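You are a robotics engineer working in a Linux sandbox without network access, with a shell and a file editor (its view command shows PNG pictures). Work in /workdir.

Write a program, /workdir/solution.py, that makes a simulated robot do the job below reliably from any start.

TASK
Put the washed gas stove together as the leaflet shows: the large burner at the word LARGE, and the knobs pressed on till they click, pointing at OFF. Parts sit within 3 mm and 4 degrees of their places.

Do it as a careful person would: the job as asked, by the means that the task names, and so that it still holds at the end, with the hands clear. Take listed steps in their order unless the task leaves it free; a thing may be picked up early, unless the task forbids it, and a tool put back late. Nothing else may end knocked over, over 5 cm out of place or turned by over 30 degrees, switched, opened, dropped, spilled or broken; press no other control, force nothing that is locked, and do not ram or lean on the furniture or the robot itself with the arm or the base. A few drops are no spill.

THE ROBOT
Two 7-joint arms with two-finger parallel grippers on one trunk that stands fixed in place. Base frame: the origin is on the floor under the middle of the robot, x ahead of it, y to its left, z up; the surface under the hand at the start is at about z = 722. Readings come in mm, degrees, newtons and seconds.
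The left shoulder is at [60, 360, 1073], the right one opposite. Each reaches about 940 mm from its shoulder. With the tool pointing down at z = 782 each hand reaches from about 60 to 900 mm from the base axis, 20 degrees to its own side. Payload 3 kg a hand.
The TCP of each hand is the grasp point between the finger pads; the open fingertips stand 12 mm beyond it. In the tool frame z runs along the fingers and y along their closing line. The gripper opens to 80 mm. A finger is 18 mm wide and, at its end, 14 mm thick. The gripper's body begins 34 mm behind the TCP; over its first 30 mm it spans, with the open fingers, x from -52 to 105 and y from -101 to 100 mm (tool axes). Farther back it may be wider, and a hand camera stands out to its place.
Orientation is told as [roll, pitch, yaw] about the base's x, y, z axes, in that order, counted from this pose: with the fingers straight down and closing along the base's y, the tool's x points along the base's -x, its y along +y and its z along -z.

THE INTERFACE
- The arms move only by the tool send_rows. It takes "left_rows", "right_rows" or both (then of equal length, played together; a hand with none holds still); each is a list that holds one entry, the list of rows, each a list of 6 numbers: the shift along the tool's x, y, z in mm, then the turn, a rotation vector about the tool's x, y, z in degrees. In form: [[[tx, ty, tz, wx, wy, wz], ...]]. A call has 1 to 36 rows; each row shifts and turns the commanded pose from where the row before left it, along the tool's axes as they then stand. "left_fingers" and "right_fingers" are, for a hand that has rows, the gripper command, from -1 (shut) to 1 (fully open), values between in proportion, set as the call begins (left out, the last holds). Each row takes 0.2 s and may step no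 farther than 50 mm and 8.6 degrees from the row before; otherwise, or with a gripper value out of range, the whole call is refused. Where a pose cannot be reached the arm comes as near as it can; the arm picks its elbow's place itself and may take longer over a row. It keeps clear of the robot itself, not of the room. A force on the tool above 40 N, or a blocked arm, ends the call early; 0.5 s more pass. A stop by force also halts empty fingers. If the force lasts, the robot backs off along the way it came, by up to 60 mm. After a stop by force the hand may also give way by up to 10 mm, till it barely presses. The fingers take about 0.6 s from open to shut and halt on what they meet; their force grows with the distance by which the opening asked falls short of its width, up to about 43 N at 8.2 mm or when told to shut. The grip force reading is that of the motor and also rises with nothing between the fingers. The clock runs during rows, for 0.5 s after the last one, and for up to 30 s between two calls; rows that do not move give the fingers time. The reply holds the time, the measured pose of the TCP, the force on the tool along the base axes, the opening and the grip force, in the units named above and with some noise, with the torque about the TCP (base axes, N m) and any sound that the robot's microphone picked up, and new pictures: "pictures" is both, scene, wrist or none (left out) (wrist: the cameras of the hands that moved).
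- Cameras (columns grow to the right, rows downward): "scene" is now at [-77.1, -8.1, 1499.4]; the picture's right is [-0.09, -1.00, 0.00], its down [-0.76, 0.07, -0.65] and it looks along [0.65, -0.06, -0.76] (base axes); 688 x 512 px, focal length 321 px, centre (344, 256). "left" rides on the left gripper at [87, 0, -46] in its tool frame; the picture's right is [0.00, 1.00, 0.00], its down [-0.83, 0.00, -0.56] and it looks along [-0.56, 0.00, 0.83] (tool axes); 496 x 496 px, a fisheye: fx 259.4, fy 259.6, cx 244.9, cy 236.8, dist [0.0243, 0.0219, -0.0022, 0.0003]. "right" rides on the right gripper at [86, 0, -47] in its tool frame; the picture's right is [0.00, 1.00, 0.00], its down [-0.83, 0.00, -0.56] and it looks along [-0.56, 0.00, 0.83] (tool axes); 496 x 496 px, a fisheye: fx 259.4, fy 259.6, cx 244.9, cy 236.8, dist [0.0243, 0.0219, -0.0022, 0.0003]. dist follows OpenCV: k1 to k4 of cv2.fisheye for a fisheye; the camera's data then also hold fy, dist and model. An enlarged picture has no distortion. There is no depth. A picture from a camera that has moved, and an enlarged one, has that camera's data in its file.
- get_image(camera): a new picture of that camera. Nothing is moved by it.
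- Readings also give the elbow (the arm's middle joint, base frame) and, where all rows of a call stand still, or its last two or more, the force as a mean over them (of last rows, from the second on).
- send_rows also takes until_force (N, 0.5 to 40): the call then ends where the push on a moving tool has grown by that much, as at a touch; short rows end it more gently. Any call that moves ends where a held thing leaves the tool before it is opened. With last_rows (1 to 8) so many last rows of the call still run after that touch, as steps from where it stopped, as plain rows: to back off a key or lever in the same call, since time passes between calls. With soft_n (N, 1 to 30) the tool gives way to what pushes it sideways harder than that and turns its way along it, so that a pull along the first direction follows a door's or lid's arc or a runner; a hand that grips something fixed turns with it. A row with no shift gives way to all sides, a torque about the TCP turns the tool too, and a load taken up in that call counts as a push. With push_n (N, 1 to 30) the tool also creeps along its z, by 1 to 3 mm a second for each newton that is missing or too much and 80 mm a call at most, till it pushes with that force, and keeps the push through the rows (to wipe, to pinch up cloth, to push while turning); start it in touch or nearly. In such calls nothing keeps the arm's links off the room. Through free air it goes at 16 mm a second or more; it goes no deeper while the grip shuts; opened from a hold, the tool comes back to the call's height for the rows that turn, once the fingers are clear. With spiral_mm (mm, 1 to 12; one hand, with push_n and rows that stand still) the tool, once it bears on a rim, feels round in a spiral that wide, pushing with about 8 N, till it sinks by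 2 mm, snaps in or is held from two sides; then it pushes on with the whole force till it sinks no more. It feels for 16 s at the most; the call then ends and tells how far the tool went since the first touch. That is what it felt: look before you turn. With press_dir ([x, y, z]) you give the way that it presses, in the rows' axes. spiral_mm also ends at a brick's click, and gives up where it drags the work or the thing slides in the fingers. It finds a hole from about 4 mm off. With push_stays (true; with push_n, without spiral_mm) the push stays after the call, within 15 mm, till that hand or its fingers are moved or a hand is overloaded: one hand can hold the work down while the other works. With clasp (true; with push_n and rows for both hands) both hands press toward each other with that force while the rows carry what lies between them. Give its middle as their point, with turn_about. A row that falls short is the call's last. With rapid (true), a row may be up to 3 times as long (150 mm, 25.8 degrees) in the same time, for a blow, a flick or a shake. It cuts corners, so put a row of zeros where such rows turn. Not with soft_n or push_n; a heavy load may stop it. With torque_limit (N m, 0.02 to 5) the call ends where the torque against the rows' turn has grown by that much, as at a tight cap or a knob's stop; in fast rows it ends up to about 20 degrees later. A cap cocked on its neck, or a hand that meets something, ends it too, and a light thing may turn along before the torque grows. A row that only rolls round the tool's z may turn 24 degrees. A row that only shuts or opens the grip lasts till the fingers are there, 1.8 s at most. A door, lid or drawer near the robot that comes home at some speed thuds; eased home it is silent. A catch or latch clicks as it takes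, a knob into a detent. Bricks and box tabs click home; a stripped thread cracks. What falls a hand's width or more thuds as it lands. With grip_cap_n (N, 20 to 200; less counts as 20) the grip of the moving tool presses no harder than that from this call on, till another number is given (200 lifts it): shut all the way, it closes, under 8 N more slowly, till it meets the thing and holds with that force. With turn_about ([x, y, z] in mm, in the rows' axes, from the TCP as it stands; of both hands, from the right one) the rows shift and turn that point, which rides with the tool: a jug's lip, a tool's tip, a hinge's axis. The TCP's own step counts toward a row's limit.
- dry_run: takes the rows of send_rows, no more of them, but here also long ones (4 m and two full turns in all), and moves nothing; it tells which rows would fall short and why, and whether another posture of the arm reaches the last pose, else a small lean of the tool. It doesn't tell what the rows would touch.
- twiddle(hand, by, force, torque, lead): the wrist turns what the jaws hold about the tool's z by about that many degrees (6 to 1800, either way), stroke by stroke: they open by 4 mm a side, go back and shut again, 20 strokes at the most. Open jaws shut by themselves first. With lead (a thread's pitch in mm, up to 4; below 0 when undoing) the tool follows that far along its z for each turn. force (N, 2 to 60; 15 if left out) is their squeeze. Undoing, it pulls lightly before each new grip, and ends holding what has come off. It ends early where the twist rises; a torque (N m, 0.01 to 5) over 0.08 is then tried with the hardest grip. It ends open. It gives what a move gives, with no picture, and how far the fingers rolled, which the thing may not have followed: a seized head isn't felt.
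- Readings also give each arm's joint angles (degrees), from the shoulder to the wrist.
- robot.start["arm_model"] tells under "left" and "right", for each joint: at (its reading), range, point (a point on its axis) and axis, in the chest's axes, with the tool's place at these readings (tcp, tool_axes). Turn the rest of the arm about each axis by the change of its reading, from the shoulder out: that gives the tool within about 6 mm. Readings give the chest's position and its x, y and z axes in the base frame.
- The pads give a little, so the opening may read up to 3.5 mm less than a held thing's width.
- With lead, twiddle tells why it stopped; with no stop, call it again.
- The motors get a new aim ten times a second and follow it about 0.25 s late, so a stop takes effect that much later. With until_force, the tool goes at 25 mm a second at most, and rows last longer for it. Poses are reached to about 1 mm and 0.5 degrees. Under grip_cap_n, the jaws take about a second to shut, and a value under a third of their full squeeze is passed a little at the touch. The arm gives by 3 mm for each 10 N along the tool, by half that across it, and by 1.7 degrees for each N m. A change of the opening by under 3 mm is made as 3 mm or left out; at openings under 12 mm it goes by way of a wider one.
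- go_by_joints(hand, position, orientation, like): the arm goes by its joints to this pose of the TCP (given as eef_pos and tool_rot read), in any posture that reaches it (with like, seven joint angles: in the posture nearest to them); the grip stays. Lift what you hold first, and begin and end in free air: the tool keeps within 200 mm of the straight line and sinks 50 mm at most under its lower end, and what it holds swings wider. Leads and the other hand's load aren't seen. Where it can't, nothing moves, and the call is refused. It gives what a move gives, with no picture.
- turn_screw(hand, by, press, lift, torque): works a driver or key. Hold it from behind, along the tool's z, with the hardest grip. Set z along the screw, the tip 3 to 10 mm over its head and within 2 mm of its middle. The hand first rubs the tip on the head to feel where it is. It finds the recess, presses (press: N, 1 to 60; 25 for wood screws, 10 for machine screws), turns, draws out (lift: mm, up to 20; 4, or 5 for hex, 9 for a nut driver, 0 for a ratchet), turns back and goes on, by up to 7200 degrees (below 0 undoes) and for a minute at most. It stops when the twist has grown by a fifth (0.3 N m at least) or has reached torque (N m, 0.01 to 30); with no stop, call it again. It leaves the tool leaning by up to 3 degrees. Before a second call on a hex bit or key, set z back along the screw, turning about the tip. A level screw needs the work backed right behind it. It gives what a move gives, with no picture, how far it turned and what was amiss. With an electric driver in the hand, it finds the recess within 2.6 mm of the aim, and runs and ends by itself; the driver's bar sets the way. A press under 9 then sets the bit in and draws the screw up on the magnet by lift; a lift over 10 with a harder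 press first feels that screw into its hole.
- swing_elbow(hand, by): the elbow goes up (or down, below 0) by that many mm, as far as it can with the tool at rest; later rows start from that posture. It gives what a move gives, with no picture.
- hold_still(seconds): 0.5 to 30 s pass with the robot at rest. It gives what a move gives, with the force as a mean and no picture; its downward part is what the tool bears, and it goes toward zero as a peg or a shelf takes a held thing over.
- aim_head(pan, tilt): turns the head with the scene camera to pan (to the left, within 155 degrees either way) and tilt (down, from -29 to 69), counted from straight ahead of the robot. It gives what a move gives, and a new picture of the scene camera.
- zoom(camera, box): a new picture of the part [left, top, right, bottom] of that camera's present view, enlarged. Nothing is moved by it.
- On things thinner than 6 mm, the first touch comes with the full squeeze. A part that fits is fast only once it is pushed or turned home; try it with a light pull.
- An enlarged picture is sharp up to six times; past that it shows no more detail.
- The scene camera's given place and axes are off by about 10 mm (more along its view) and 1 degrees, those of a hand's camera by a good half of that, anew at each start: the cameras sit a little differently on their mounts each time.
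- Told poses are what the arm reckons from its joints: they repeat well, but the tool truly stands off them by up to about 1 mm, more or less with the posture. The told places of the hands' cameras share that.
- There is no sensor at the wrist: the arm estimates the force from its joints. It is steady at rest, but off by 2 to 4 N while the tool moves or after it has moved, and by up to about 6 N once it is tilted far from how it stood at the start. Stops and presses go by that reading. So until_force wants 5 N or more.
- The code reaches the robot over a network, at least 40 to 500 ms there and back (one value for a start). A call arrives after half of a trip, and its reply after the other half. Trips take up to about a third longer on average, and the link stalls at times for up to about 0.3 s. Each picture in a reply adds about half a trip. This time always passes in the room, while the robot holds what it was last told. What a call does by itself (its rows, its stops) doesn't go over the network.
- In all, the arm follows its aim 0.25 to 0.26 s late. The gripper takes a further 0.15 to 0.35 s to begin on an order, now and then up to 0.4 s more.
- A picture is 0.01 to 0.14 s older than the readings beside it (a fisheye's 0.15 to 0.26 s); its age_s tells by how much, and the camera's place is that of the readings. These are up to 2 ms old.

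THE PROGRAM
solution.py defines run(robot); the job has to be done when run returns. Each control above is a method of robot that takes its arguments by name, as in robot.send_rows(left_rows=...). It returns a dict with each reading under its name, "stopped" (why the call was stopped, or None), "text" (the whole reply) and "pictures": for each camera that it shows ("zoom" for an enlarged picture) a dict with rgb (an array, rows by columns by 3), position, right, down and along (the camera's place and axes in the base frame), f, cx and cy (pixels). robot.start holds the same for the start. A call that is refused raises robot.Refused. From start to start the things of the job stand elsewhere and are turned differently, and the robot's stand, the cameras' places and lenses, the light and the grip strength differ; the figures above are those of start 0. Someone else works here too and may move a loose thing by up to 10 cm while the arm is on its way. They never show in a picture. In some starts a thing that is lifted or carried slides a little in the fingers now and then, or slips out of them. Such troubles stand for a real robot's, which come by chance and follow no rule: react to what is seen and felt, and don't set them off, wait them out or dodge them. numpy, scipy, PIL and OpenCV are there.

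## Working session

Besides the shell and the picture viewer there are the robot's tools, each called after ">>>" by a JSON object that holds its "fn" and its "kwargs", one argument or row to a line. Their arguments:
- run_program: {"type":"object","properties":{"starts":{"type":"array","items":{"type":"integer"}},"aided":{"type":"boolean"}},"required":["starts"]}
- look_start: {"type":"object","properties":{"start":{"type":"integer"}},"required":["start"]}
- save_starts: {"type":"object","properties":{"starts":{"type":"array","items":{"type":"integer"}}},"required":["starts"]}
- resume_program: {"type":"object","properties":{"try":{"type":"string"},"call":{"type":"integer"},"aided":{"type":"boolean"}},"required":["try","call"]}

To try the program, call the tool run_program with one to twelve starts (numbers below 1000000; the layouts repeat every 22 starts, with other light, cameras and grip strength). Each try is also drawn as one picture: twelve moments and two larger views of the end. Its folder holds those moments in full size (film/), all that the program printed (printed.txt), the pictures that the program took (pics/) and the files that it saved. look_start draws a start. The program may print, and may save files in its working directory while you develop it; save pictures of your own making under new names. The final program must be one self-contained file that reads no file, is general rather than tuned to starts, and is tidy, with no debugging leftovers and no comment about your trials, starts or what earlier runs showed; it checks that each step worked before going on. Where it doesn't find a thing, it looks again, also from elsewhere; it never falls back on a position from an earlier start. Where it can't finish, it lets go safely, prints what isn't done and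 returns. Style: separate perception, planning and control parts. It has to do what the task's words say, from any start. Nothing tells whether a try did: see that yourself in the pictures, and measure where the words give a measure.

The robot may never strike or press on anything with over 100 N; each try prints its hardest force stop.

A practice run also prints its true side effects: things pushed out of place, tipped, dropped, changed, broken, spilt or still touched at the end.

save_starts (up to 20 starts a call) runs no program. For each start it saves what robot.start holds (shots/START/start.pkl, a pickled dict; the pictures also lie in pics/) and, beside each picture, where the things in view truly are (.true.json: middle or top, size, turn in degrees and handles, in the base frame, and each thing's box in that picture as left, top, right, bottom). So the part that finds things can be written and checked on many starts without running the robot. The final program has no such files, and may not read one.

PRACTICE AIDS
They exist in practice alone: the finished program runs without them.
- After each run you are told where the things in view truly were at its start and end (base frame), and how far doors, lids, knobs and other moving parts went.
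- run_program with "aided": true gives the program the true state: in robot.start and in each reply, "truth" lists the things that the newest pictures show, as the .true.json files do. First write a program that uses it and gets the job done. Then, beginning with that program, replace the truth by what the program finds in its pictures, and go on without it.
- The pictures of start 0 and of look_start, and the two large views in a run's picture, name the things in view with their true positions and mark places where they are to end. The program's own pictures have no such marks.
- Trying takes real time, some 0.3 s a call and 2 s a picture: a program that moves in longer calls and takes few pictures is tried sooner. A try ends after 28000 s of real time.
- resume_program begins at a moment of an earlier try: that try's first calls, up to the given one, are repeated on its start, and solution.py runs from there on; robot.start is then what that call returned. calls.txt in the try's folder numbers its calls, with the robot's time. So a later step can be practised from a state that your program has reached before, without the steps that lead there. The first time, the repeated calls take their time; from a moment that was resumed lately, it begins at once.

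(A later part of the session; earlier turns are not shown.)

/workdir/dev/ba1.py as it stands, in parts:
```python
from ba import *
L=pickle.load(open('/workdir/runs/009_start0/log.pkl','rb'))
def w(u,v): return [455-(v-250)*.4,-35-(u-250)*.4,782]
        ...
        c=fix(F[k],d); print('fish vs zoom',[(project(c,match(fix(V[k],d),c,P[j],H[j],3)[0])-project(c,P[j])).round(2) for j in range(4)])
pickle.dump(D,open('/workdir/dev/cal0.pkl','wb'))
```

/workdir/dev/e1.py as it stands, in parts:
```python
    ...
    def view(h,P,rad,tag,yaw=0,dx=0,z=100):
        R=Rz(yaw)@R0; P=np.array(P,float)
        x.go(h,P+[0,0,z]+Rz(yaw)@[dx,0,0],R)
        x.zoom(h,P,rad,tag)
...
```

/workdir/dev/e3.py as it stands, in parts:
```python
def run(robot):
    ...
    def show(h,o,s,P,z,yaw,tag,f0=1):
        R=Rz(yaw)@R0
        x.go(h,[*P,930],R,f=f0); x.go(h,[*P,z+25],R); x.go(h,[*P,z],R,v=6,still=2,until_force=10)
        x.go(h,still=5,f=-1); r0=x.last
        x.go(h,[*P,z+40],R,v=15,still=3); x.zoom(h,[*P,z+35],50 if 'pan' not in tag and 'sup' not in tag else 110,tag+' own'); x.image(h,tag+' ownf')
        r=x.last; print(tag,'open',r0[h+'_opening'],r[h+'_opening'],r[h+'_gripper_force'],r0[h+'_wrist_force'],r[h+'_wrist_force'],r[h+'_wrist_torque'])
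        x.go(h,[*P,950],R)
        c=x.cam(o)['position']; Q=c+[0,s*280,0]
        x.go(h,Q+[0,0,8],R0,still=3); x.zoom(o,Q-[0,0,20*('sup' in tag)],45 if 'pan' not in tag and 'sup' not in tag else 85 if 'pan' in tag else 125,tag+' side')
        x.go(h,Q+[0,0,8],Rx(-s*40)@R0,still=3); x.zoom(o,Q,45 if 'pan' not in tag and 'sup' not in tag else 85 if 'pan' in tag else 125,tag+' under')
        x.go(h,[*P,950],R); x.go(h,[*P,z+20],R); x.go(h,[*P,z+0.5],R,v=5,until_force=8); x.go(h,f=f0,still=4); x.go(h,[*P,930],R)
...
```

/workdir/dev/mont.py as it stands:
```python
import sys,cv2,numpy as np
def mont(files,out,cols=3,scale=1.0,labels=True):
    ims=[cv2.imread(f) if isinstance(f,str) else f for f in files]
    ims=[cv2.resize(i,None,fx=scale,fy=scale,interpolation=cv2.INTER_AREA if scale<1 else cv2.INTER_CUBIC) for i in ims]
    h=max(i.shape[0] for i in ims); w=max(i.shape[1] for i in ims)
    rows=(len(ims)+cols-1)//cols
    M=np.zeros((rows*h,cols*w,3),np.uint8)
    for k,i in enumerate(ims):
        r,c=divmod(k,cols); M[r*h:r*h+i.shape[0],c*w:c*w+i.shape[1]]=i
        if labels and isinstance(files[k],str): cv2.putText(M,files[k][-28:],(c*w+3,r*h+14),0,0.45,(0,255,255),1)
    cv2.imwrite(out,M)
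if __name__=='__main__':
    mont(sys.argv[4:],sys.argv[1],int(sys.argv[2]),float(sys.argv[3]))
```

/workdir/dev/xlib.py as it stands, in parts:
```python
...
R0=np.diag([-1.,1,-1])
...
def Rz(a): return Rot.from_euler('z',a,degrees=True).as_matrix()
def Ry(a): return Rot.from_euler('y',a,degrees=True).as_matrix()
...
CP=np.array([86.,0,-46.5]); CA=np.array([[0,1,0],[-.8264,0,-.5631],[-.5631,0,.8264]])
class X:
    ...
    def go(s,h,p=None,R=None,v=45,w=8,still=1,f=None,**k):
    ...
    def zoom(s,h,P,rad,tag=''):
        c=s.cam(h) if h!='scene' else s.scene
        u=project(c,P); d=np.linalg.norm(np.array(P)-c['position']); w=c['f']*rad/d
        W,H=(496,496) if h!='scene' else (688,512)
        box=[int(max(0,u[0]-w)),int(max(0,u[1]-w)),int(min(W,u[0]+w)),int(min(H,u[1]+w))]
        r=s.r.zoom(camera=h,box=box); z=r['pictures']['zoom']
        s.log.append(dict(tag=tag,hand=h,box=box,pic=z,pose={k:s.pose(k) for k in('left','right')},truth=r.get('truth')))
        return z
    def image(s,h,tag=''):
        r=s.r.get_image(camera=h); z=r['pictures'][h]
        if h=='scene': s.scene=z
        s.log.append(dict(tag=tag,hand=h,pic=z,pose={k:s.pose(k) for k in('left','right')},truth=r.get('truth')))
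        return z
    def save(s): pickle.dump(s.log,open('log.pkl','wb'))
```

View /workdir/dev/m0.png

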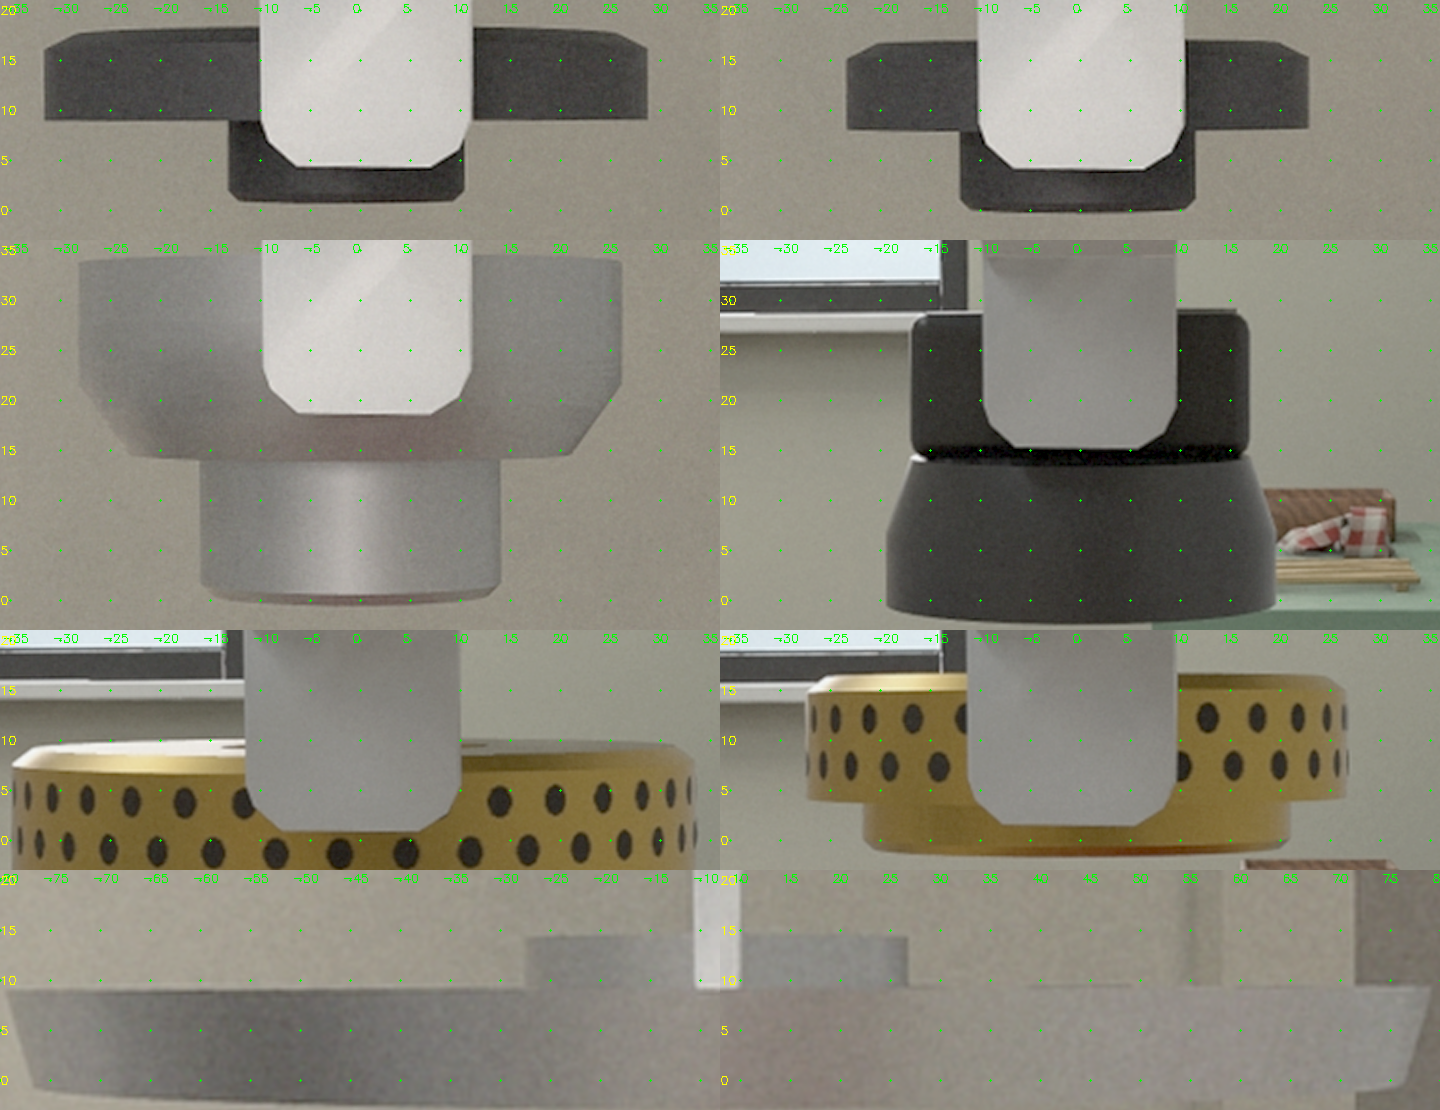

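```bash
mkdir -p /workdir/src; cd /workdir/src; cat > a_geometry.py <<'E'
"""Puts the gas stove together in the order of its leaflet.

Lengths are in mm, angles in degrees, poses are 4 x 4 matrices in the base frame.
The file has five parts: geometry and models, perception, planning, control, and the job.
"""
import itertools
from dataclasses import dataclass, field

import cv2
import numpy as np
from scipy.optimize import least_squares
from scipy.spatial.transform import Rotation

# ======================================================================================
# Geometry
# ======================================================================================

X, Y, Z = np.eye(3)
TOOL_DOWN = np.diag([-1.0, 1.0, -1.0, 1.0])


def shift(x=0.0, y=0.0, z=0.0):
    pose = np.eye(4)
    pose[:3, 3] = x, y, z
    return pose


def turn(vector):
    pose = np.eye(4)
    pose[:3, :3] = cv2.Rodrigues(np.radians(np.asarray(vector, float)))[0]
    return pose


def turn_vector(pose):
    return Rotation.from_matrix(pose[:3, :3]).as_rotvec(degrees=True)


def inverse(pose):
    return np.linalg.inv(pose)


def place_of(pose):
    return pose[:3, 3].copy()


def transform(pose, points):
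    return np.asarray(points, float) @ pose[:3, :3].T + pose[:3, 3]


def nudged(pose, change):
    """The pose shifted along and turned about its own axes."""
    return pose @ shift(*change[:3]) @ turn(change[3:])


def length(vectors):
    return np.linalg.norm(vectors, axis=-1)


def unit(vectors):
    return vectors / np.maximum(length(vectors), 1e-9)[..., None]


def wrapped(angle, period=360.0):
    return (angle + period / 2) % period - period / 2


def heading(vector):
    return np.degrees(np.arctan2(vector[1], vector[0]))


def direction(angle):
    angle = np.radians(angle)
    return np.stack([np.cos(angle), np.sin(angle), np.zeros_like(angle)], -1)


def lean_of(pose):
    """The level rotation vector that takes the vertical to the pose's z axis."""
    axis = np.cross(Z, pose[:3, 2])
    return unit(axis) * np.degrees(np.arctan2(length(axis), pose[2, 2]))


def tilt_of(pose):
    return np.degrees(np.arccos(np.clip(pose[2, 2], -1, 1)))


def yaw_of(pose):
    return heading((turn(-lean_of(pose)) @ pose)[:3, 0])


def level_pose(place, yaw):
    return shift(*place) @ turn(Z * yaw)


def apart(pose, other):
    """The level distance between two poses."""
    return length(pose[:2, 3] - other[:2, 3])


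def span(half, step):
    count = int(np.ceil(half / step - 1e-9))
    return np.arange(-count, count + 1) * step


class Box:
    def __init__(self, low, high, pose=np.eye(4)):
        low, high = np.array(low, float), np.array(high, float)
        self.half = np.abs(high - low) / 2
        self.pose = pose @ shift(*(low + high) / 2)
        self.to_local = inverse(self.pose)

    def moved(self, pose):
        return Box(-self.half, self.half, pose @ self.pose)

    def distance(self, points):
        beyond = np.abs(transform(self.to_local, points)) - self.half
        return length(np.maximum(beyond, 0)) + np.minimum(beyond.max(-1), 0)

    def first_hit(self, eye, points):
        """Where each ray from the eye meets the box: 1 at its point, infinite for a miss."""
        start = transform(self.to_local, eye)
        rays = transform(self.to_local, points) - start + 1e-9
        bounds = np.stack([(-self.half - start) / rays, (self.half - start) / rays])
        enter, leave = bounds.min(0).max(-1), bounds.max(0).min(-1)
        return np.where((enter < leave) & (enter > 0), enter, np.inf)

    def edges(self):
        corners = np.array(list(itertools.product((-1, 1), repeat=3)))
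        return [transform(self.pose, np.array(pair) * self.half)
                for pair in itertools.combinations(corners, 2) if (pair[0] != pair[1]).sum() == 1]

    def skin(self, step):
        """Points spread over the faces."""
        axes = [np.linspace(-half, half, int(np.ceil(2 * half / step)) + 1) for half in self.half]
        points = np.stack(np.meshgrid(*axes), -1).reshape(-1, 3)
        return transform(self.pose, points[np.isclose(np.abs(points), self.half).any(1)])


class Drum:
    """A cylinder or tube about the z axis of a pose."""

    def __init__(self, radius, low, high, pose=np.eye(4), bore=0.0):
        self.radius, self.low, self.high, self.pose, self.bore = radius, low, high, pose, bore
        self.to_local = inverse(pose)

    def moved(self, pose):
        return Drum(self.radius, self.low, self.high, pose @ self.pose, self.bore)

    def distance(self, points):
        local = transform(self.to_local, points)
        radius = length(local[..., :2])
        across = np.maximum(radius - self.radius, self.bore - radius if self.bore else -np.inf)
        along = np.maximum(self.low - local[..., 2], local[..., 2] - self.high)
        inside = np.minimum(np.maximum(across, along), 0)
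        return np.hypot(np.maximum(across, 0), np.maximum(along, 0)) + inside

    def skin(self, step):
        """Points spread over the wall and the lower face."""
        heights = np.linspace(self.low, self.high, int(np.ceil((self.high - self.low) / step)) + 1)
        rims = [(self.radius, height) for height in heights]
        rims += [(radius, self.low) for radius in np.arange(self.bore or step, self.radius, step)]
        return transform(self.pose, np.vstack([circle(*rim, step)[0] for rim in rims]))


class Lathe:
    """A surface of revolution about the z axis of a pose, from (radius, height) corners."""

    def __init__(self, profile, pose=np.eye(4)):
        self.profile, self.pose = np.array(profile, float), pose
        self.to_local = inverse(pose)

    def moved(self, pose):
        return Lathe(self.profile, pose @ self.pose)

    def first_hit(self, eye, points):
        """Where each ray from the eye meets the surface: 1 at its point, infinite for a miss."""
        start = transform(self.to_local, eye)
        rays = transform(self.to_local, points) - start + 1e-9
        (radius, height), (widening, rise) = self.profile[:-1].T, np.diff(self.profile, axis=0).T
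        first, onward = (height - start[2]) / rays[:, 2:], rise / rays[:, 2:]
        at = start[:2] + first[..., None] * rays[:, None, :2]
        way = onward[..., None] * rays[:, None, :2]
        square = (way ** 2).sum(-1) - widening ** 2 + 1e-12
        linear = (at * way).sum(-1) - radius * widening
        root = linear ** 2 - square * ((at ** 2).sum(-1) - radius ** 2)
        share = (np.array([-1, 1])[:, None, None] * np.sqrt(np.abs(root)) - linear) / square
        hit = first + share * onward
        return np.where((root > 0) & (share >= 0) & (share <= 1) & (hit > 0), hit, np.inf).min((0, 2))


def circle(radius, height, step):
    """Points and tangents along a level circle."""
    angles = np.linspace(0, 360, max(12, int(2 * np.pi * radius / step)), endpoint=False)
    return direction(angles) * radius + Z * height, direction(angles + 90)


def stroke(start, end, step):
    """Points and tangents along a straight edge, short of its corners."""
    start, end = np.array(start, float), np.array(end, float)
    shares = np.linspace(0.2, 0.8, max(2, int(0.6 * length(end - start) / step) + 1))
    return start + np.outer(shares, end - start), np.tile(unit(end - start), (len(shares), 1))


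def first_hit(solids, eye, points):
    hits = [solid.first_hit(eye, points) for solid in solids]
    return np.min(hits, axis=0) if hits else np.full(len(points), np.inf)


class Shape:
    """What a camera can see of a thing: its edges, and the solids that may hide them.

    Of a black thing only the outline counts.
    """

    def __init__(self, edges, solids, black=False):
        self.points = np.vstack([points for points, _ in edges])
        self.tangents = np.vstack([tangents for _, tangents in edges])
        self.solids, self.black = solids, black

    def moved(self, pose):
        edge = transform(pose, self.points), self.tangents @ pose[:3, :3].T
        return Shape([edge], [solid.moved(pose) for solid in self.solids], self.black)


def joined(shapes):
    return Shape([(shape.points, shape.tangents) for shape in shapes],
                 [solid for shape in shapes for solid in shape.solids])


E
cat > c_view.py <<'E'
# ======================================================================================
# Perception
# ======================================================================================


class View:
    """A picture with its camera's geometry and the parts of the hand that block it."""

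    def __init__(self, picture, mount_error=np.eye(4), blinds=()):
        axes = np.array([picture["right"], picture["down"], picture["along"]], float).T
        self.told_pose = shift(*picture["position"])
        self.told_pose[:3, :3] = Rotation.from_matrix(axes).as_matrix()
        self.pose = self.told_pose @ mount_error
        self.eye = place_of(self.pose)
        self.blinds = list(blinds)
        self.bend = picture.get("dist")
        self.focal = np.array([picture["f"], picture.get("fy", picture["f"])], float)
        self.centre = np.array([picture["cx"], picture["cy"]], float) - 0.5
        self.image = cv2.GaussianBlur(np.asarray(picture["rgb"], np.float32), (0, 0), 0.8)
        self.size = np.array(self.image.shape[1::-1])

    def project(self, points, camera=None):
        local = transform(inverse(self.pose if camera is None else camera), points)
        if self.bend is None:
            return self.centre + self.focal * local[..., :2] / np.maximum(local[..., 2:], 1e-3)
        angle = np.arctan2(length(local[..., :2]), local[..., 2])
        radius = angle * np.polyval([*self.bend[::-1], 1], angle ** 2)
        return self.centre + self.focal * unit(local[..., :2]) * radius[..., None]

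    def shows(self, pixels, border=3):
        within = ((pixels >= border) & (pixels <= self.size - 1 - border)).all(-1)
        if self.bend is None:
            return within
        return within & (length(pixels - self.centre) < 1.05 * self.focal[0])

    def sees(self, points, solids=()):
        """Which points lie in the picture with nothing before them."""
        slack = 0.4 / length(points - self.eye)
        free = first_hit([*self.blinds, *solids], self.eye, points) > 1 - slack
        return free & self.shows(self.project(points))

    def sample(self, pixels, image=None):
        pixels = np.asarray(pixels, np.float32)
        return cv2.remap(self.image if image is None else image, pixels, None, cv2.INTER_LINEAR)

    def colours(self, points):
        return self.sample(self.project(points)[None])[0]

    def edge_field(self, blur):
        """The picture's edges as vectors of doubled angle, spread over so many pixels."""
        across = cv2.Sobel(self.image, cv2.CV_32F, 1, 0) / 8
        down = cv2.Sobel(self.image, cv2.CV_32F, 0, 1) / 8
        xx, yy, xy = (across ** 2).sum(-1), (down ** 2).sum(-1), (across * down).sum(-1)
        grain = max(1.0, 2.5 * np.sqrt(np.median(xx + yy)))
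        thin = cv2.Canny((across * 32).astype(np.int16), (down * 32).astype(np.int16),
                         16 * grain, 24 * grain, L2gradient=True) > 0
        vectors = np.dstack([xx - yy, 2 * xy]) * (thin / (xx + yy + grain ** 2))[..., None]
        return cv2.GaussianBlur(vectors.astype(np.float32), (0, 0), blur) * np.float32(2.5 * blur)


@dataclass
class Sighting:
    """A shape laid over a picture, with the edges that were found for it."""
    view: View
    pose: np.ndarray
    agreement: float = 0.0
    points: np.ndarray = field(default_factory=lambda: np.zeros((0, 3)))
    pixels: np.ndarray = field(default_factory=lambda: np.zeros((0, 2)))
    normals: np.ndarray = field(default_factory=lambda: np.zeros((0, 2)))


def visible_edges(view, shape, pose, cover):
    """The shape's edge points and tangents, in its own frame, that the view can see."""
    placed = shape.moved(pose)
    keep = view.sees(placed.points, [*placed.solids, *cover])
    if shape.black:
        aside = 0.7 * unit(np.cross(placed.points - view.eye, placed.tangents))
        sides = [placed.points + aside, placed.points - aside]
        keep &= np.any([np.isinf(first_hit(placed.solids, view.eye, side)) for side in sides], axis=0)
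    return shape.points[keep], shape.tangents[keep]


def drawn(view, pose, points, tangents):
    """The pixels of edge points and the edges' normals in the picture."""
    pixels = view.project(transform(pose, points))
    along = unit(view.project(transform(pose, points + 0.1 * tangents)) - pixels)
    return pixels, along[:, ::-1] * [1, -1]


def pixels_per_mm(view, point):
    aside = unit(np.cross(point - view.eye, view.pose[:3, 1]))
    return length(view.project(point + aside) - view.project(point))


def sweep(view, shape, poses, offsets, step, cover):
    """Shifts each pose by every offset; gives its best fit to the edges as (score, pose)."""
    blur = np.clip(0.6 * step * pixels_per_mm(view, place_of(poses[0])), 1, 12)
    edges = view.edge_field(blur)
    found = []
    for pose in poses:
        points, tangents = visible_edges(view, shape, pose, cover)
        if len(points) < 12:
            continue
        every = len(points) // 150 + 1
        points, tangents = points[::every], tangents[::every]
        nx, ny = drawn(view, pose, points, tangents)[1].T
        values = view.sample(view.project(transform(pose, points) + offsets[:, None]), edges)
        scores = np.minimum(values[..., 0] * (nx * nx - ny * ny) + values[..., 1] * 2 * nx * ny, 1).mean(1)
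        found.append((scores.max(), shift(*offsets[scores.argmax()]) @ pose))
    return sorted(found, key=lambda entry: -entry[0])


def nearest_edges(view, pixels, normals, reach):
    """For each pixel, how far along its normal the nearest clear edge lies, and if there is one."""
    steps = span(reach + 1.5, 0.5)
    line = pixels[:, None] + steps[:, None] * normals[:, None]
    along = (normals[:, ::-1] * [1, -1])[:, None]
    colours = np.mean([view.sample(line + side * along) for side in (-1.5, 0, 1.5)], axis=0)
    slope = length(colours[:, 3:] - colours[:, :-3]) / 1.5
    before, here, after = slope[:, :-2], slope[:, 1:-1], slope[:, 2:]
    peak = (here >= before) & (here > after) & (here > 1.5)
    offsets = steps[2:-3] + 0.25 + 0.25 * (before - after) / np.minimum(before - 2 * here + after, -1e-6)
    merit = peak * here / (here + 10) * np.exp(-0.5 * (steps[2:-3] / (0.7 * reach)) ** 2)
    rows, best = np.arange(len(pixels)), merit.argmax(1)
    return np.where(peak[rows, best], offsets[rows, best], 0), peak[rows, best]


def refine(view, shape, pose, slack, cover=(), prior=None):
    """Lays the shape onto the picture's edges.

    The slack tells how far the pose may stray from the prior along and about its own axes.
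    """
    prior = pose if prior is None else prior
    stiffness = np.diag(1 / np.maximum(slack, 1e-3) ** 2)
    for reach in (6, 4, 3, 2, 2):
        if reach >= 4:
            points, tangents = visible_edges(view, shape, pose, cover)
        if len(points) < 12:
            return Sighting(view, pose)
        pixels, normals = drawn(view, pose, points, tangents)
        offsets, found = nearest_edges(view, pixels, normals, reach)
        moves = [view.project(transform(nudged(pose, 0.1 * change), points)) - pixels for change in np.eye(6)]
        slopes = 10 * (np.array(moves) * normals).sum(-1).T
        back = inverse(pose) @ prior
        pull = stiffness @ np.r_[place_of(back), turn_vector(back)]
        change = np.zeros(6)
        for _ in range(5):
            weights = found / (1 + ((offsets - slopes @ change) / (0.35 * reach)) ** 2) ** 2
            weighted = slopes.T * weights
            change = np.linalg.solve(weighted @ slopes + stiffness, weighted @ offsets + pull)
        pose = nudged(pose, change)
    tolerance = max(0.8, 0.35 * pixels_per_mm(view, place_of(pose)))
    good = found & (np.abs(offsets - slopes @ change) < tolerance)
    matches = pixels + offsets[:, None] * normals
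    return Sighting(view, pose, good.mean(), points[good], matches[good], normals[good])


E
cd ../dev; cat > meas.py <<'E'
exec(open('/workdir/src/a_geometry.py').read()+open('/workdir/src/c_view.py').read())
import pickle
from mont import mont
np.set_printoptions(suppress=True,precision=2,linewidth=150)
D=pickle.load(open('/workdir/dev/cal0.pkl','rb'))
ME={h:shift(*d[:3])@turn(-d[3:6]) for h,d in D.items()}
L1=pickle.load(open('/workdir/runs/008_start0/log.pkl','rb'));L2=pickle.load(open('/workdir/runs/009_start0/log.pkl','rb'));L3=pickle.load(open('/workdir/runs/010_start0/log.pkl','rb'))
def V(e): return View(e['pic'],ME[e['hand']])
def orth(v,pose,half,res,step):
    a=-span(half,res); P=np.stack([*np.meshgrid(a,a,indexing='ij'),np.zeros((len(a),)*2)],-1)
    im=v.sample(v.project(transform(pose,P)))[...,::-1]; im=(255*(im/255.)**.75).astype(np.uint8).copy()
    for s in span(half,step):
        k=int(round((a[0]-s)/res)); cv2.putText(im,f'{s:g}',(k-8,10),0,.33,(0,255,0)); cv2.putText(im,f'{s:g}',(0,k+4),0,.33,(0,255,255))
        for t in span(half,step): cv2.circle(im,(k,int(round((a[0]-t)/res))),1,(0,255,0),-1)
    return im
def overlay(v,shape,pose,cover=()):
    im=(255*(v.image[...,::-1]/255.)**.75).astype(np.uint8).copy()
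    p,t=visible_edges(v,shape,pose,cover)
    for u in v.project(transform(pose,p)): cv2.circle(im,(int(round(u[0]*16)),int(round(u[1]*16))),10,(0,255,0),-1,cv2.LINE_AA,4)
    return im
def multifit(make,p0,views,names,sig=None,reaches=(14,10,7,5,3,2,2),show=True):
    """make(params)->(shape,pose); edge counts must not depend on params"""
    p=np.array(p0,float); p0=p.copy(); sig=np.full(len(p),5.) if sig is None else np.array(sig,float)
    for reach in reaches:
        sh,pose=make(p); pl=sh.moved(pose); obs=[]
        for v in views:
            keep=v.sees(pl.points,pl.solids)
            if sh.black:
                aside=0.7*unit(np.cross(pl.points-v.eye,pl.tangents)); keep&=np.isinf(first_hit(pl.solids,v.eye,pl.points+aside))|np.isinf(first_hit(pl.solids,v.eye,pl.points-aside))
            idx=np.nonzero(keep)[0]
            if len(idx)<3: continue
            px,n=drawn(v,pose,sh.points[idx],sh.tangents[idx]); o,f=nearest_edges(v,px,n,reach)
            obs.append((v,idx[f],(px+o[:,None]*n)[f],n[f]))
        def res(q):
            s,ps=make(q); P=transform(ps,s.points)
            return np.concatenate([((v.project(P[i])-px)*n).sum(1) for v,i,px,n in obs]+[(q-p0)/sig])
        r=least_squares(res,p,loss='cauchy',f_scale=reach*.25); p=r.x
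    print(' '.join(f'{n}={x:.2f}' for n,x in zip(names.split(),p)),'| med',np.median(np.abs(r.fun)).round(2))
    return p,[overlay(v,*make(p)) for v in views]
def cN(r,z,n): return circle(r,z,2*np.pi*r/(n+.5))
E
cat > t.py <<'E'
from meas import *
S=level_pose([437.228,-42.016,794.3],2.26)
ims=[orth(V(L2[30]),S@shift(-20,0,0),24,.1,5),orth(V(L2[26]),S@shift(143,0,18),30,.125,5),orth(V(L2[28]),S@shift(-31,0,10)@turn(X*-90),24,.1,5),
orth(V(L1[11]),level_pose([400,-453,784],-12),72,.3,10),orth(V(L1[12]),level_pose([400,-453,722],-12)@turn(Y*-90),72,.3,10),orth(V(L1[14]),level_pose([364,-636,751],-6),24,.1,5)]
mont(ims,'m0.png',3)
E
python3 t.py
```

```text
(no output)
```

View /workdir/dev/m0.png

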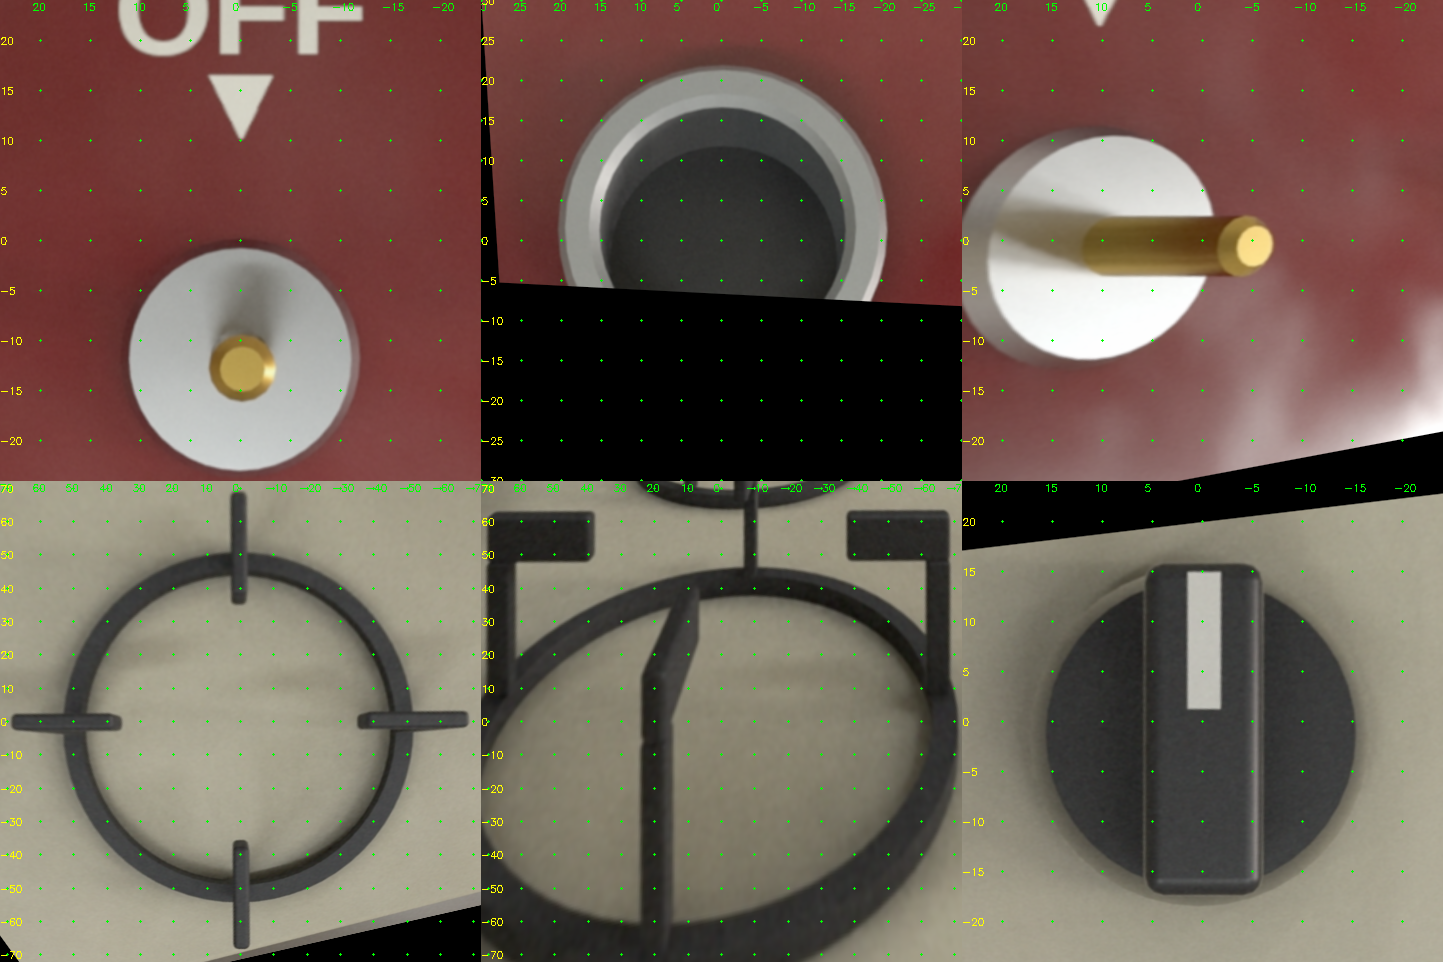

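```bash
cd /workdir; cat > dev/e4.py <<'E'
def run(robot):
    x=X(robot); prev=[t['centre'] for t in robot.start['truth']]
    def tr(i): return np.array(x.last['truth'][i]['centre'])
    def watch(h):
        for i,t in enumerate(x.last['truth']):
            if np.linalg.norm(np.array(t['centre'])-prev[i])>5: print('MOVED',t['name'],prev[i],t['centre'],'hand',x.last[h+'_eef_pos'],x.last['t']); prev[i]=t['centre']
    def look(h,P,yaw,tilt,dist,off,rad,tag):
        R=Rz(yaw)@Ry(tilt)@R0
        d=R@[-np.sin(np.radians(off)),0,np.cos(np.radians(off))]
        Q=tr(P) if isinstance(P,int) else np.array(P,float)
        x.go(h,Q-dist*d-R@CP,R,still=4); watch(h)
        Q=tr(P) if isinstance(P,int) else np.array(P,float)
        x.zoom(h,Q,rad,tag); x.log[-1]['Q']=Q
    def multi(h,P,rad,tag,dist=200,yaws=(0,-90,-180)):
        s=1 if h=='left' else -1
        look(h,P,0,10,dist,15,rad,tag)
        for y in yaws: look(h,P,s*y,0,dist+20,45,rad,tag)
        x.go(h,x.pose(h)[0]+[0,0,80],Rz(-60*s)@R0)
    S=lambda a,b,c: np.array([437.228,-42.016,794.3])+Rz(2.26)@[a,b,c]
    x.go('right',[400,-560,1050],R0)
    multi('left',S(58,190,10),36,'socket',160); multi('left',S(143,0,10),36,'socket1',160)
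    multi('left',5,90,'pan',220); multi('left',3,45,'Lcap'); multi('left',13,38,'scap')
    multi('left',1,50,'Lbase',230,(0,-90,80)); multi('left',11,45,'sbase',230,(0,-90,60))
    x.go('left',[400,560,1050],R0)
    multi('right',S(58,-190,10),36,'socket2',160)
    multi('right',2,48,'Lring',230,(0,-90,60)); multi('right',7,42,'sring',230,(0,-90,60)); multi('right',15,34,'knob',200); multi('right',9,100,'sup',220)
    t=x.last['truth'][9]; a=(t['yaw']+45+45)%90-45; a+=180; P=tr(9)[:2]+47*np.array([np.cos(np.radians(a)),np.sin(np.radians(a))]); R=Rz(a-180)@R0; h='right'
    x.go(h,[*P,900],R,f=0); x.go(h,[*P,810],R); watch(h); x.go(h,[*P,778],R,v=5,until_force=10); x.go(h,f=-1,still=5); print(x.last['right_opening'],x.last['right_wrist_force'],x.last['right_wrist_torque'])
    x.go(h,[*P,880],R,v=20,still=3); print(x.last['truth'][9],x.last['right_wrist_force'],x.last['right_wrist_torque']); x.image(h,'sup held')
    x.go(h,[500,-200,900],R); print(x.last['truth'][9]); x.go(h,[500,-200,900],Rz(120)@R,still=20); print(x.last['truth'][9],x.last['right_wrist_force'],x.last['right_wrist_torque']);x.image(h,'sup held')
    x.save()
E
cat dev/xlib.py dev/e4.py | sed 's/^        print(h,.t.,s.last/        0 and print(h,"t",s.last/' > solution.py
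```

```text
(no output)
```

>>> {"fn": "run_program", "kwargs": {
  "starts": [0],
  "aided": true
}}

```text
start 0: the program ran to its end; ended at 252 s after 119 calls; force stops 0; side effects: st support1 is still touched; picture: runs/011_start0/film.png
truly, at the start (base frame, mm): drip pan middle [380.0, 336.0, 729.0], turned -90.0 degrees; large burner base middle [799.0, 230.0, 738.0], turned -93.0 degrees; large flame ring middle [763.0, -74.0, 730.0], turned 156.0 degrees; large burner cap middle [529.0, 562.0, 730.0], turned 88.0 degrees; pan support middle [400.0, -453.0, 753.0], turned -147.0 degrees; drip pan middle [591.0, 419.0, 729.0], turned -179.0 degrees; small burner base middle [793.0, 132.0, 738.0], turned -97.0 degrees; small flame ring middle [824.0, -206.0, 730.0], turned -114.0 degrees; small burner cap middle [436.0, 478.0, 730.0], turned -20.0 degrees; pan support middle [611.0, -476.0, 753.0], turned -78.0 degrees; drip pan middle [814.0, 434.0, 729.0], turned 16.0 degrees; small burner base middle [792.0, 39.0, 738.0], turned -96.0 degrees; small flame ring middle [921.0, -224.0, 730.0], turned -14.0 degrees; small burner cap middle [626.0, 600.0, 730.0], turned -106.0 degrees; pan support middle [810.0, -479.0, 753.0], turned -154.0 degrees; stove knob middle [364.0, -636.0, 736.0], turned -96.0 degrees
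truly, at the end (base frame, mm): drip pan middle [380.0, 336.0, 729.0], turned -90.0 degrees; large burner base middle [799.0, 230.0, 738.0], turned -93.0 degrees; large flame ring middle [763.0, -74.0, 730.0], turned 156.0 degrees; large burner cap middle [529.0, 562.0, 730.0], turned 88.0 degrees; pan support middle [400.0, -453.0, 753.0], turned -147.0 degrees; drip pan middle [591.0, 419.0, 729.0], turned -179.0 degrees; small burner base middle [793.0, 132.0, 738.0], turned -97.0 degrees; small flame ring middle [824.0, -206.0, 730.0], turned -114.0 degrees; small burner cap middle [436.0, 478.0, 730.0], turned -20.0 degrees; pan support middle [502.0, -153.0, 875.0], turned 42.0 degrees; drip pan middle [814.0, 434.0, 729.0], turned 16.0 degrees; small burner base middle [792.0, 39.0, 738.0], turned -96.0 degrees; small flame ring middle [921.0, -224.0, 730.0], turned -14.0 degrees; small burner cap middle [626.0, 600.0, 730.0], turned -106.0 degrees; pan support middle [810.0, -479.0, 753.0], turned -154.0 degrees; stove knob middle [364.0, -636.0, 736.0], turned -96.0 degrees
   >> left hand out of reach, approached as far as the arm can: row 8 (row 8: the arm is stretched; short by 16.0 mm and 2.0 degrees)
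   >> left hand out of reach, approached as far as the arm can: row 4 (row 4: the arm is stretched; short by 17.0 mm and 8.0 degrees)
   >> right hand out of reach, approached as far as the arm can: row 8 (row 8: the arm is stretched; short by 39.0 mm and 7.0 degrees)
   >> right hand out of reach, approached as far as the arm can: row 5 (row 5: the arm is stretched; short by 23.0 mm and 5.0 degrees)
5.0 [-0.3, -0.4, 0.9] [-0.22, -0.19, -0.3]
{'name': 'pan support', 'centre': [610.0, -476.0, 855.0], 'size': [138.0, 138.0, 62.0], 'yaw': -78.0, 'tilt': 0, 'foot_top_z': [823.0, 886.0]} [-2.1, -0.3, -2.4] [0.06, -0.14, 0.09]
{'name': 'pan support', 'centre': [539.0, -225.0, 875.0], 'size': [138.0, 138.0, 62.0], 'yaw': -78.0, 'tilt': 0, 'foot_top_z': [844.0, 906.0]}
{'name': 'pan support', 'centre': [502.0, -153.0, 875.0], 'size': [138.0, 138.0, 62.0], 'yaw': 42.0, 'tilt': 0, 'foot_top_z': [844.0, 907.0]} [-1.2, 0.8, -2.7] [-0.26, -0.13, -0.01]
```

```bash
cd /workdir/dev; cat > t.py <<'E'
from meas import *
L4=pickle.load(open('/workdir/runs/011_start0/log.pkl','rb'))
def views(tag): return [V(e) for e in L4 if e['tag']==tag],[e['Q'] for e in L4 if e['tag']==tag][0]
out=[]
def lat(tag,prof,rims,p0,names,z0=722.4,black=False,sig=None,zs=.05,extra=None):
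    vs,Q=views(tag)
    def make(p):
        pr=prof(*p[3:]); return Shape([cN(*pr[i],60) for i in rims],[Lathe(pr)],black),shift(*p[:3])
    print(tag,end=' '); p,ims=multifit(make,[Q[0],Q[1],z0,*p0],vs,'x y z '+names,[3,3,zs]+[.3]*len(p0),reaches=(8,6,4,3,2,2)); out.extend(ims[:1]+ims[2:3]); return p
for t in('socket','socket1','socket2'):
    lat(t,lambda R,h,c,r,ci,fl:[(R,0),(R,h-c),(R-c,h),(r+ci,h),(r,h-ci),(r,fl),(0,fl)],[0,1,2,3,4,5],[20.5,19,1,15.8,1.3,3],'R h c r ci floor',794.3)
del out[2:]
lat('pan',lambda R0,R,h,Ri,Rf,f,rc,hc,rh:[(R0,0),(R,h),(Ri,h),(Rf,f),(rc,f),(rc,hc),(rh,hc),(rh,0)],[0,1,2,3,4,5,6,7],[73,75.5,9.5,73,71,2,26,14,21.5],'R0 R h Ri Rf f rc hc rh')
for t,R in(('Lcap',30),('scap',23)):
    lat(t,lambda R,a,b,c,h:[(11.7,0),(11.7,a),(R,a),(R,b),(R-c,h),(0,h)],[2,3,4],[R,8,15,3.5,16.5],'R a b c h',black=True)
del out[-2:]
for t,R in(('Lbase',34),('sbase',27)):
    lat(t,lambda R,h,r,c,f,d:[(15,0),(15,14),(R-5,14),(R,21),(R,h),(r+c,h),(r,h-c),(r,f),(d,f),(0,f)],[3,4,5,6,7,8],[R,33.3,R-5,1,27.5,11],'R h r c f d')
for t,R in(('Lring',33.5),('sring',26.5)):
    lat(t,lambda R,a,c,h,r,ci:[(R-5.3,0),(R-5.3,a),(R,a),(R,h-c),(R-c,h),(r+ci,h),(r,h-ci),(r,0)],[2,3,4,5,6,7],[R,5,1.5,17,12.5,1],'R a c h r ci')
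del out[-2:]
mont(out,'m0.png',4,.75)
E
python3 t.py
```

```text
socket x=487.82 y=150.16 z=796.30 R=20.66 h=15.70 c=1.01 r=15.45 ci=1.20 floor=0.30 | med 0.36
socket1 x=580.10 y=-36.54 z=796.11 R=20.64 h=15.71 c=1.00 r=15.45 ci=1.21 floor=0.37 | med 0.38
socket2 x=502.68 y=-229.60 z=794.05 R=20.70 h=18.68 c=1.00 r=15.51 ci=1.21 floor=3.23 | med 0.6
pan x=591.84 y=418.89 z=722.78 R0=72.62 R=76.53 h=7.63 Ri=74.47 Rf=72.43 f=1.72 rc=26.99 hc=12.73 rh=21.61 | med 0.3
Lcap x=528.84 y=562.18 z=722.40 R=29.97 a=6.97 b=14.07 c=-0.00 h=14.06 | med 0.27
scap x=626.24 y=600.63 z=722.40 R=22.97 a=7.05 b=14.17 c=-0.00 h=14.16 | med 0.19
Lbase x=799.25 y=230.46 z=721.33 R=33.96 h=33.06 r=28.87 c=1.03 f=27.20 d=10.95 | med 0.45
sbase x=791.57 y=39.23 z=721.56 R=26.98 h=33.07 r=21.90 c=1.04 f=27.26 d=10.96 | med 0.28
Lring x=763.29 y=-74.12 z=722.39 R=33.91 a=4.80 c=1.86 h=17.06 r=12.43 ci=1.05 | med 0.53
sring x=824.10 y=-206.28 z=722.39 R=26.95 a=4.85 c=1.90 h=17.10 r=12.47 ci=1.03 | med 0.46
```

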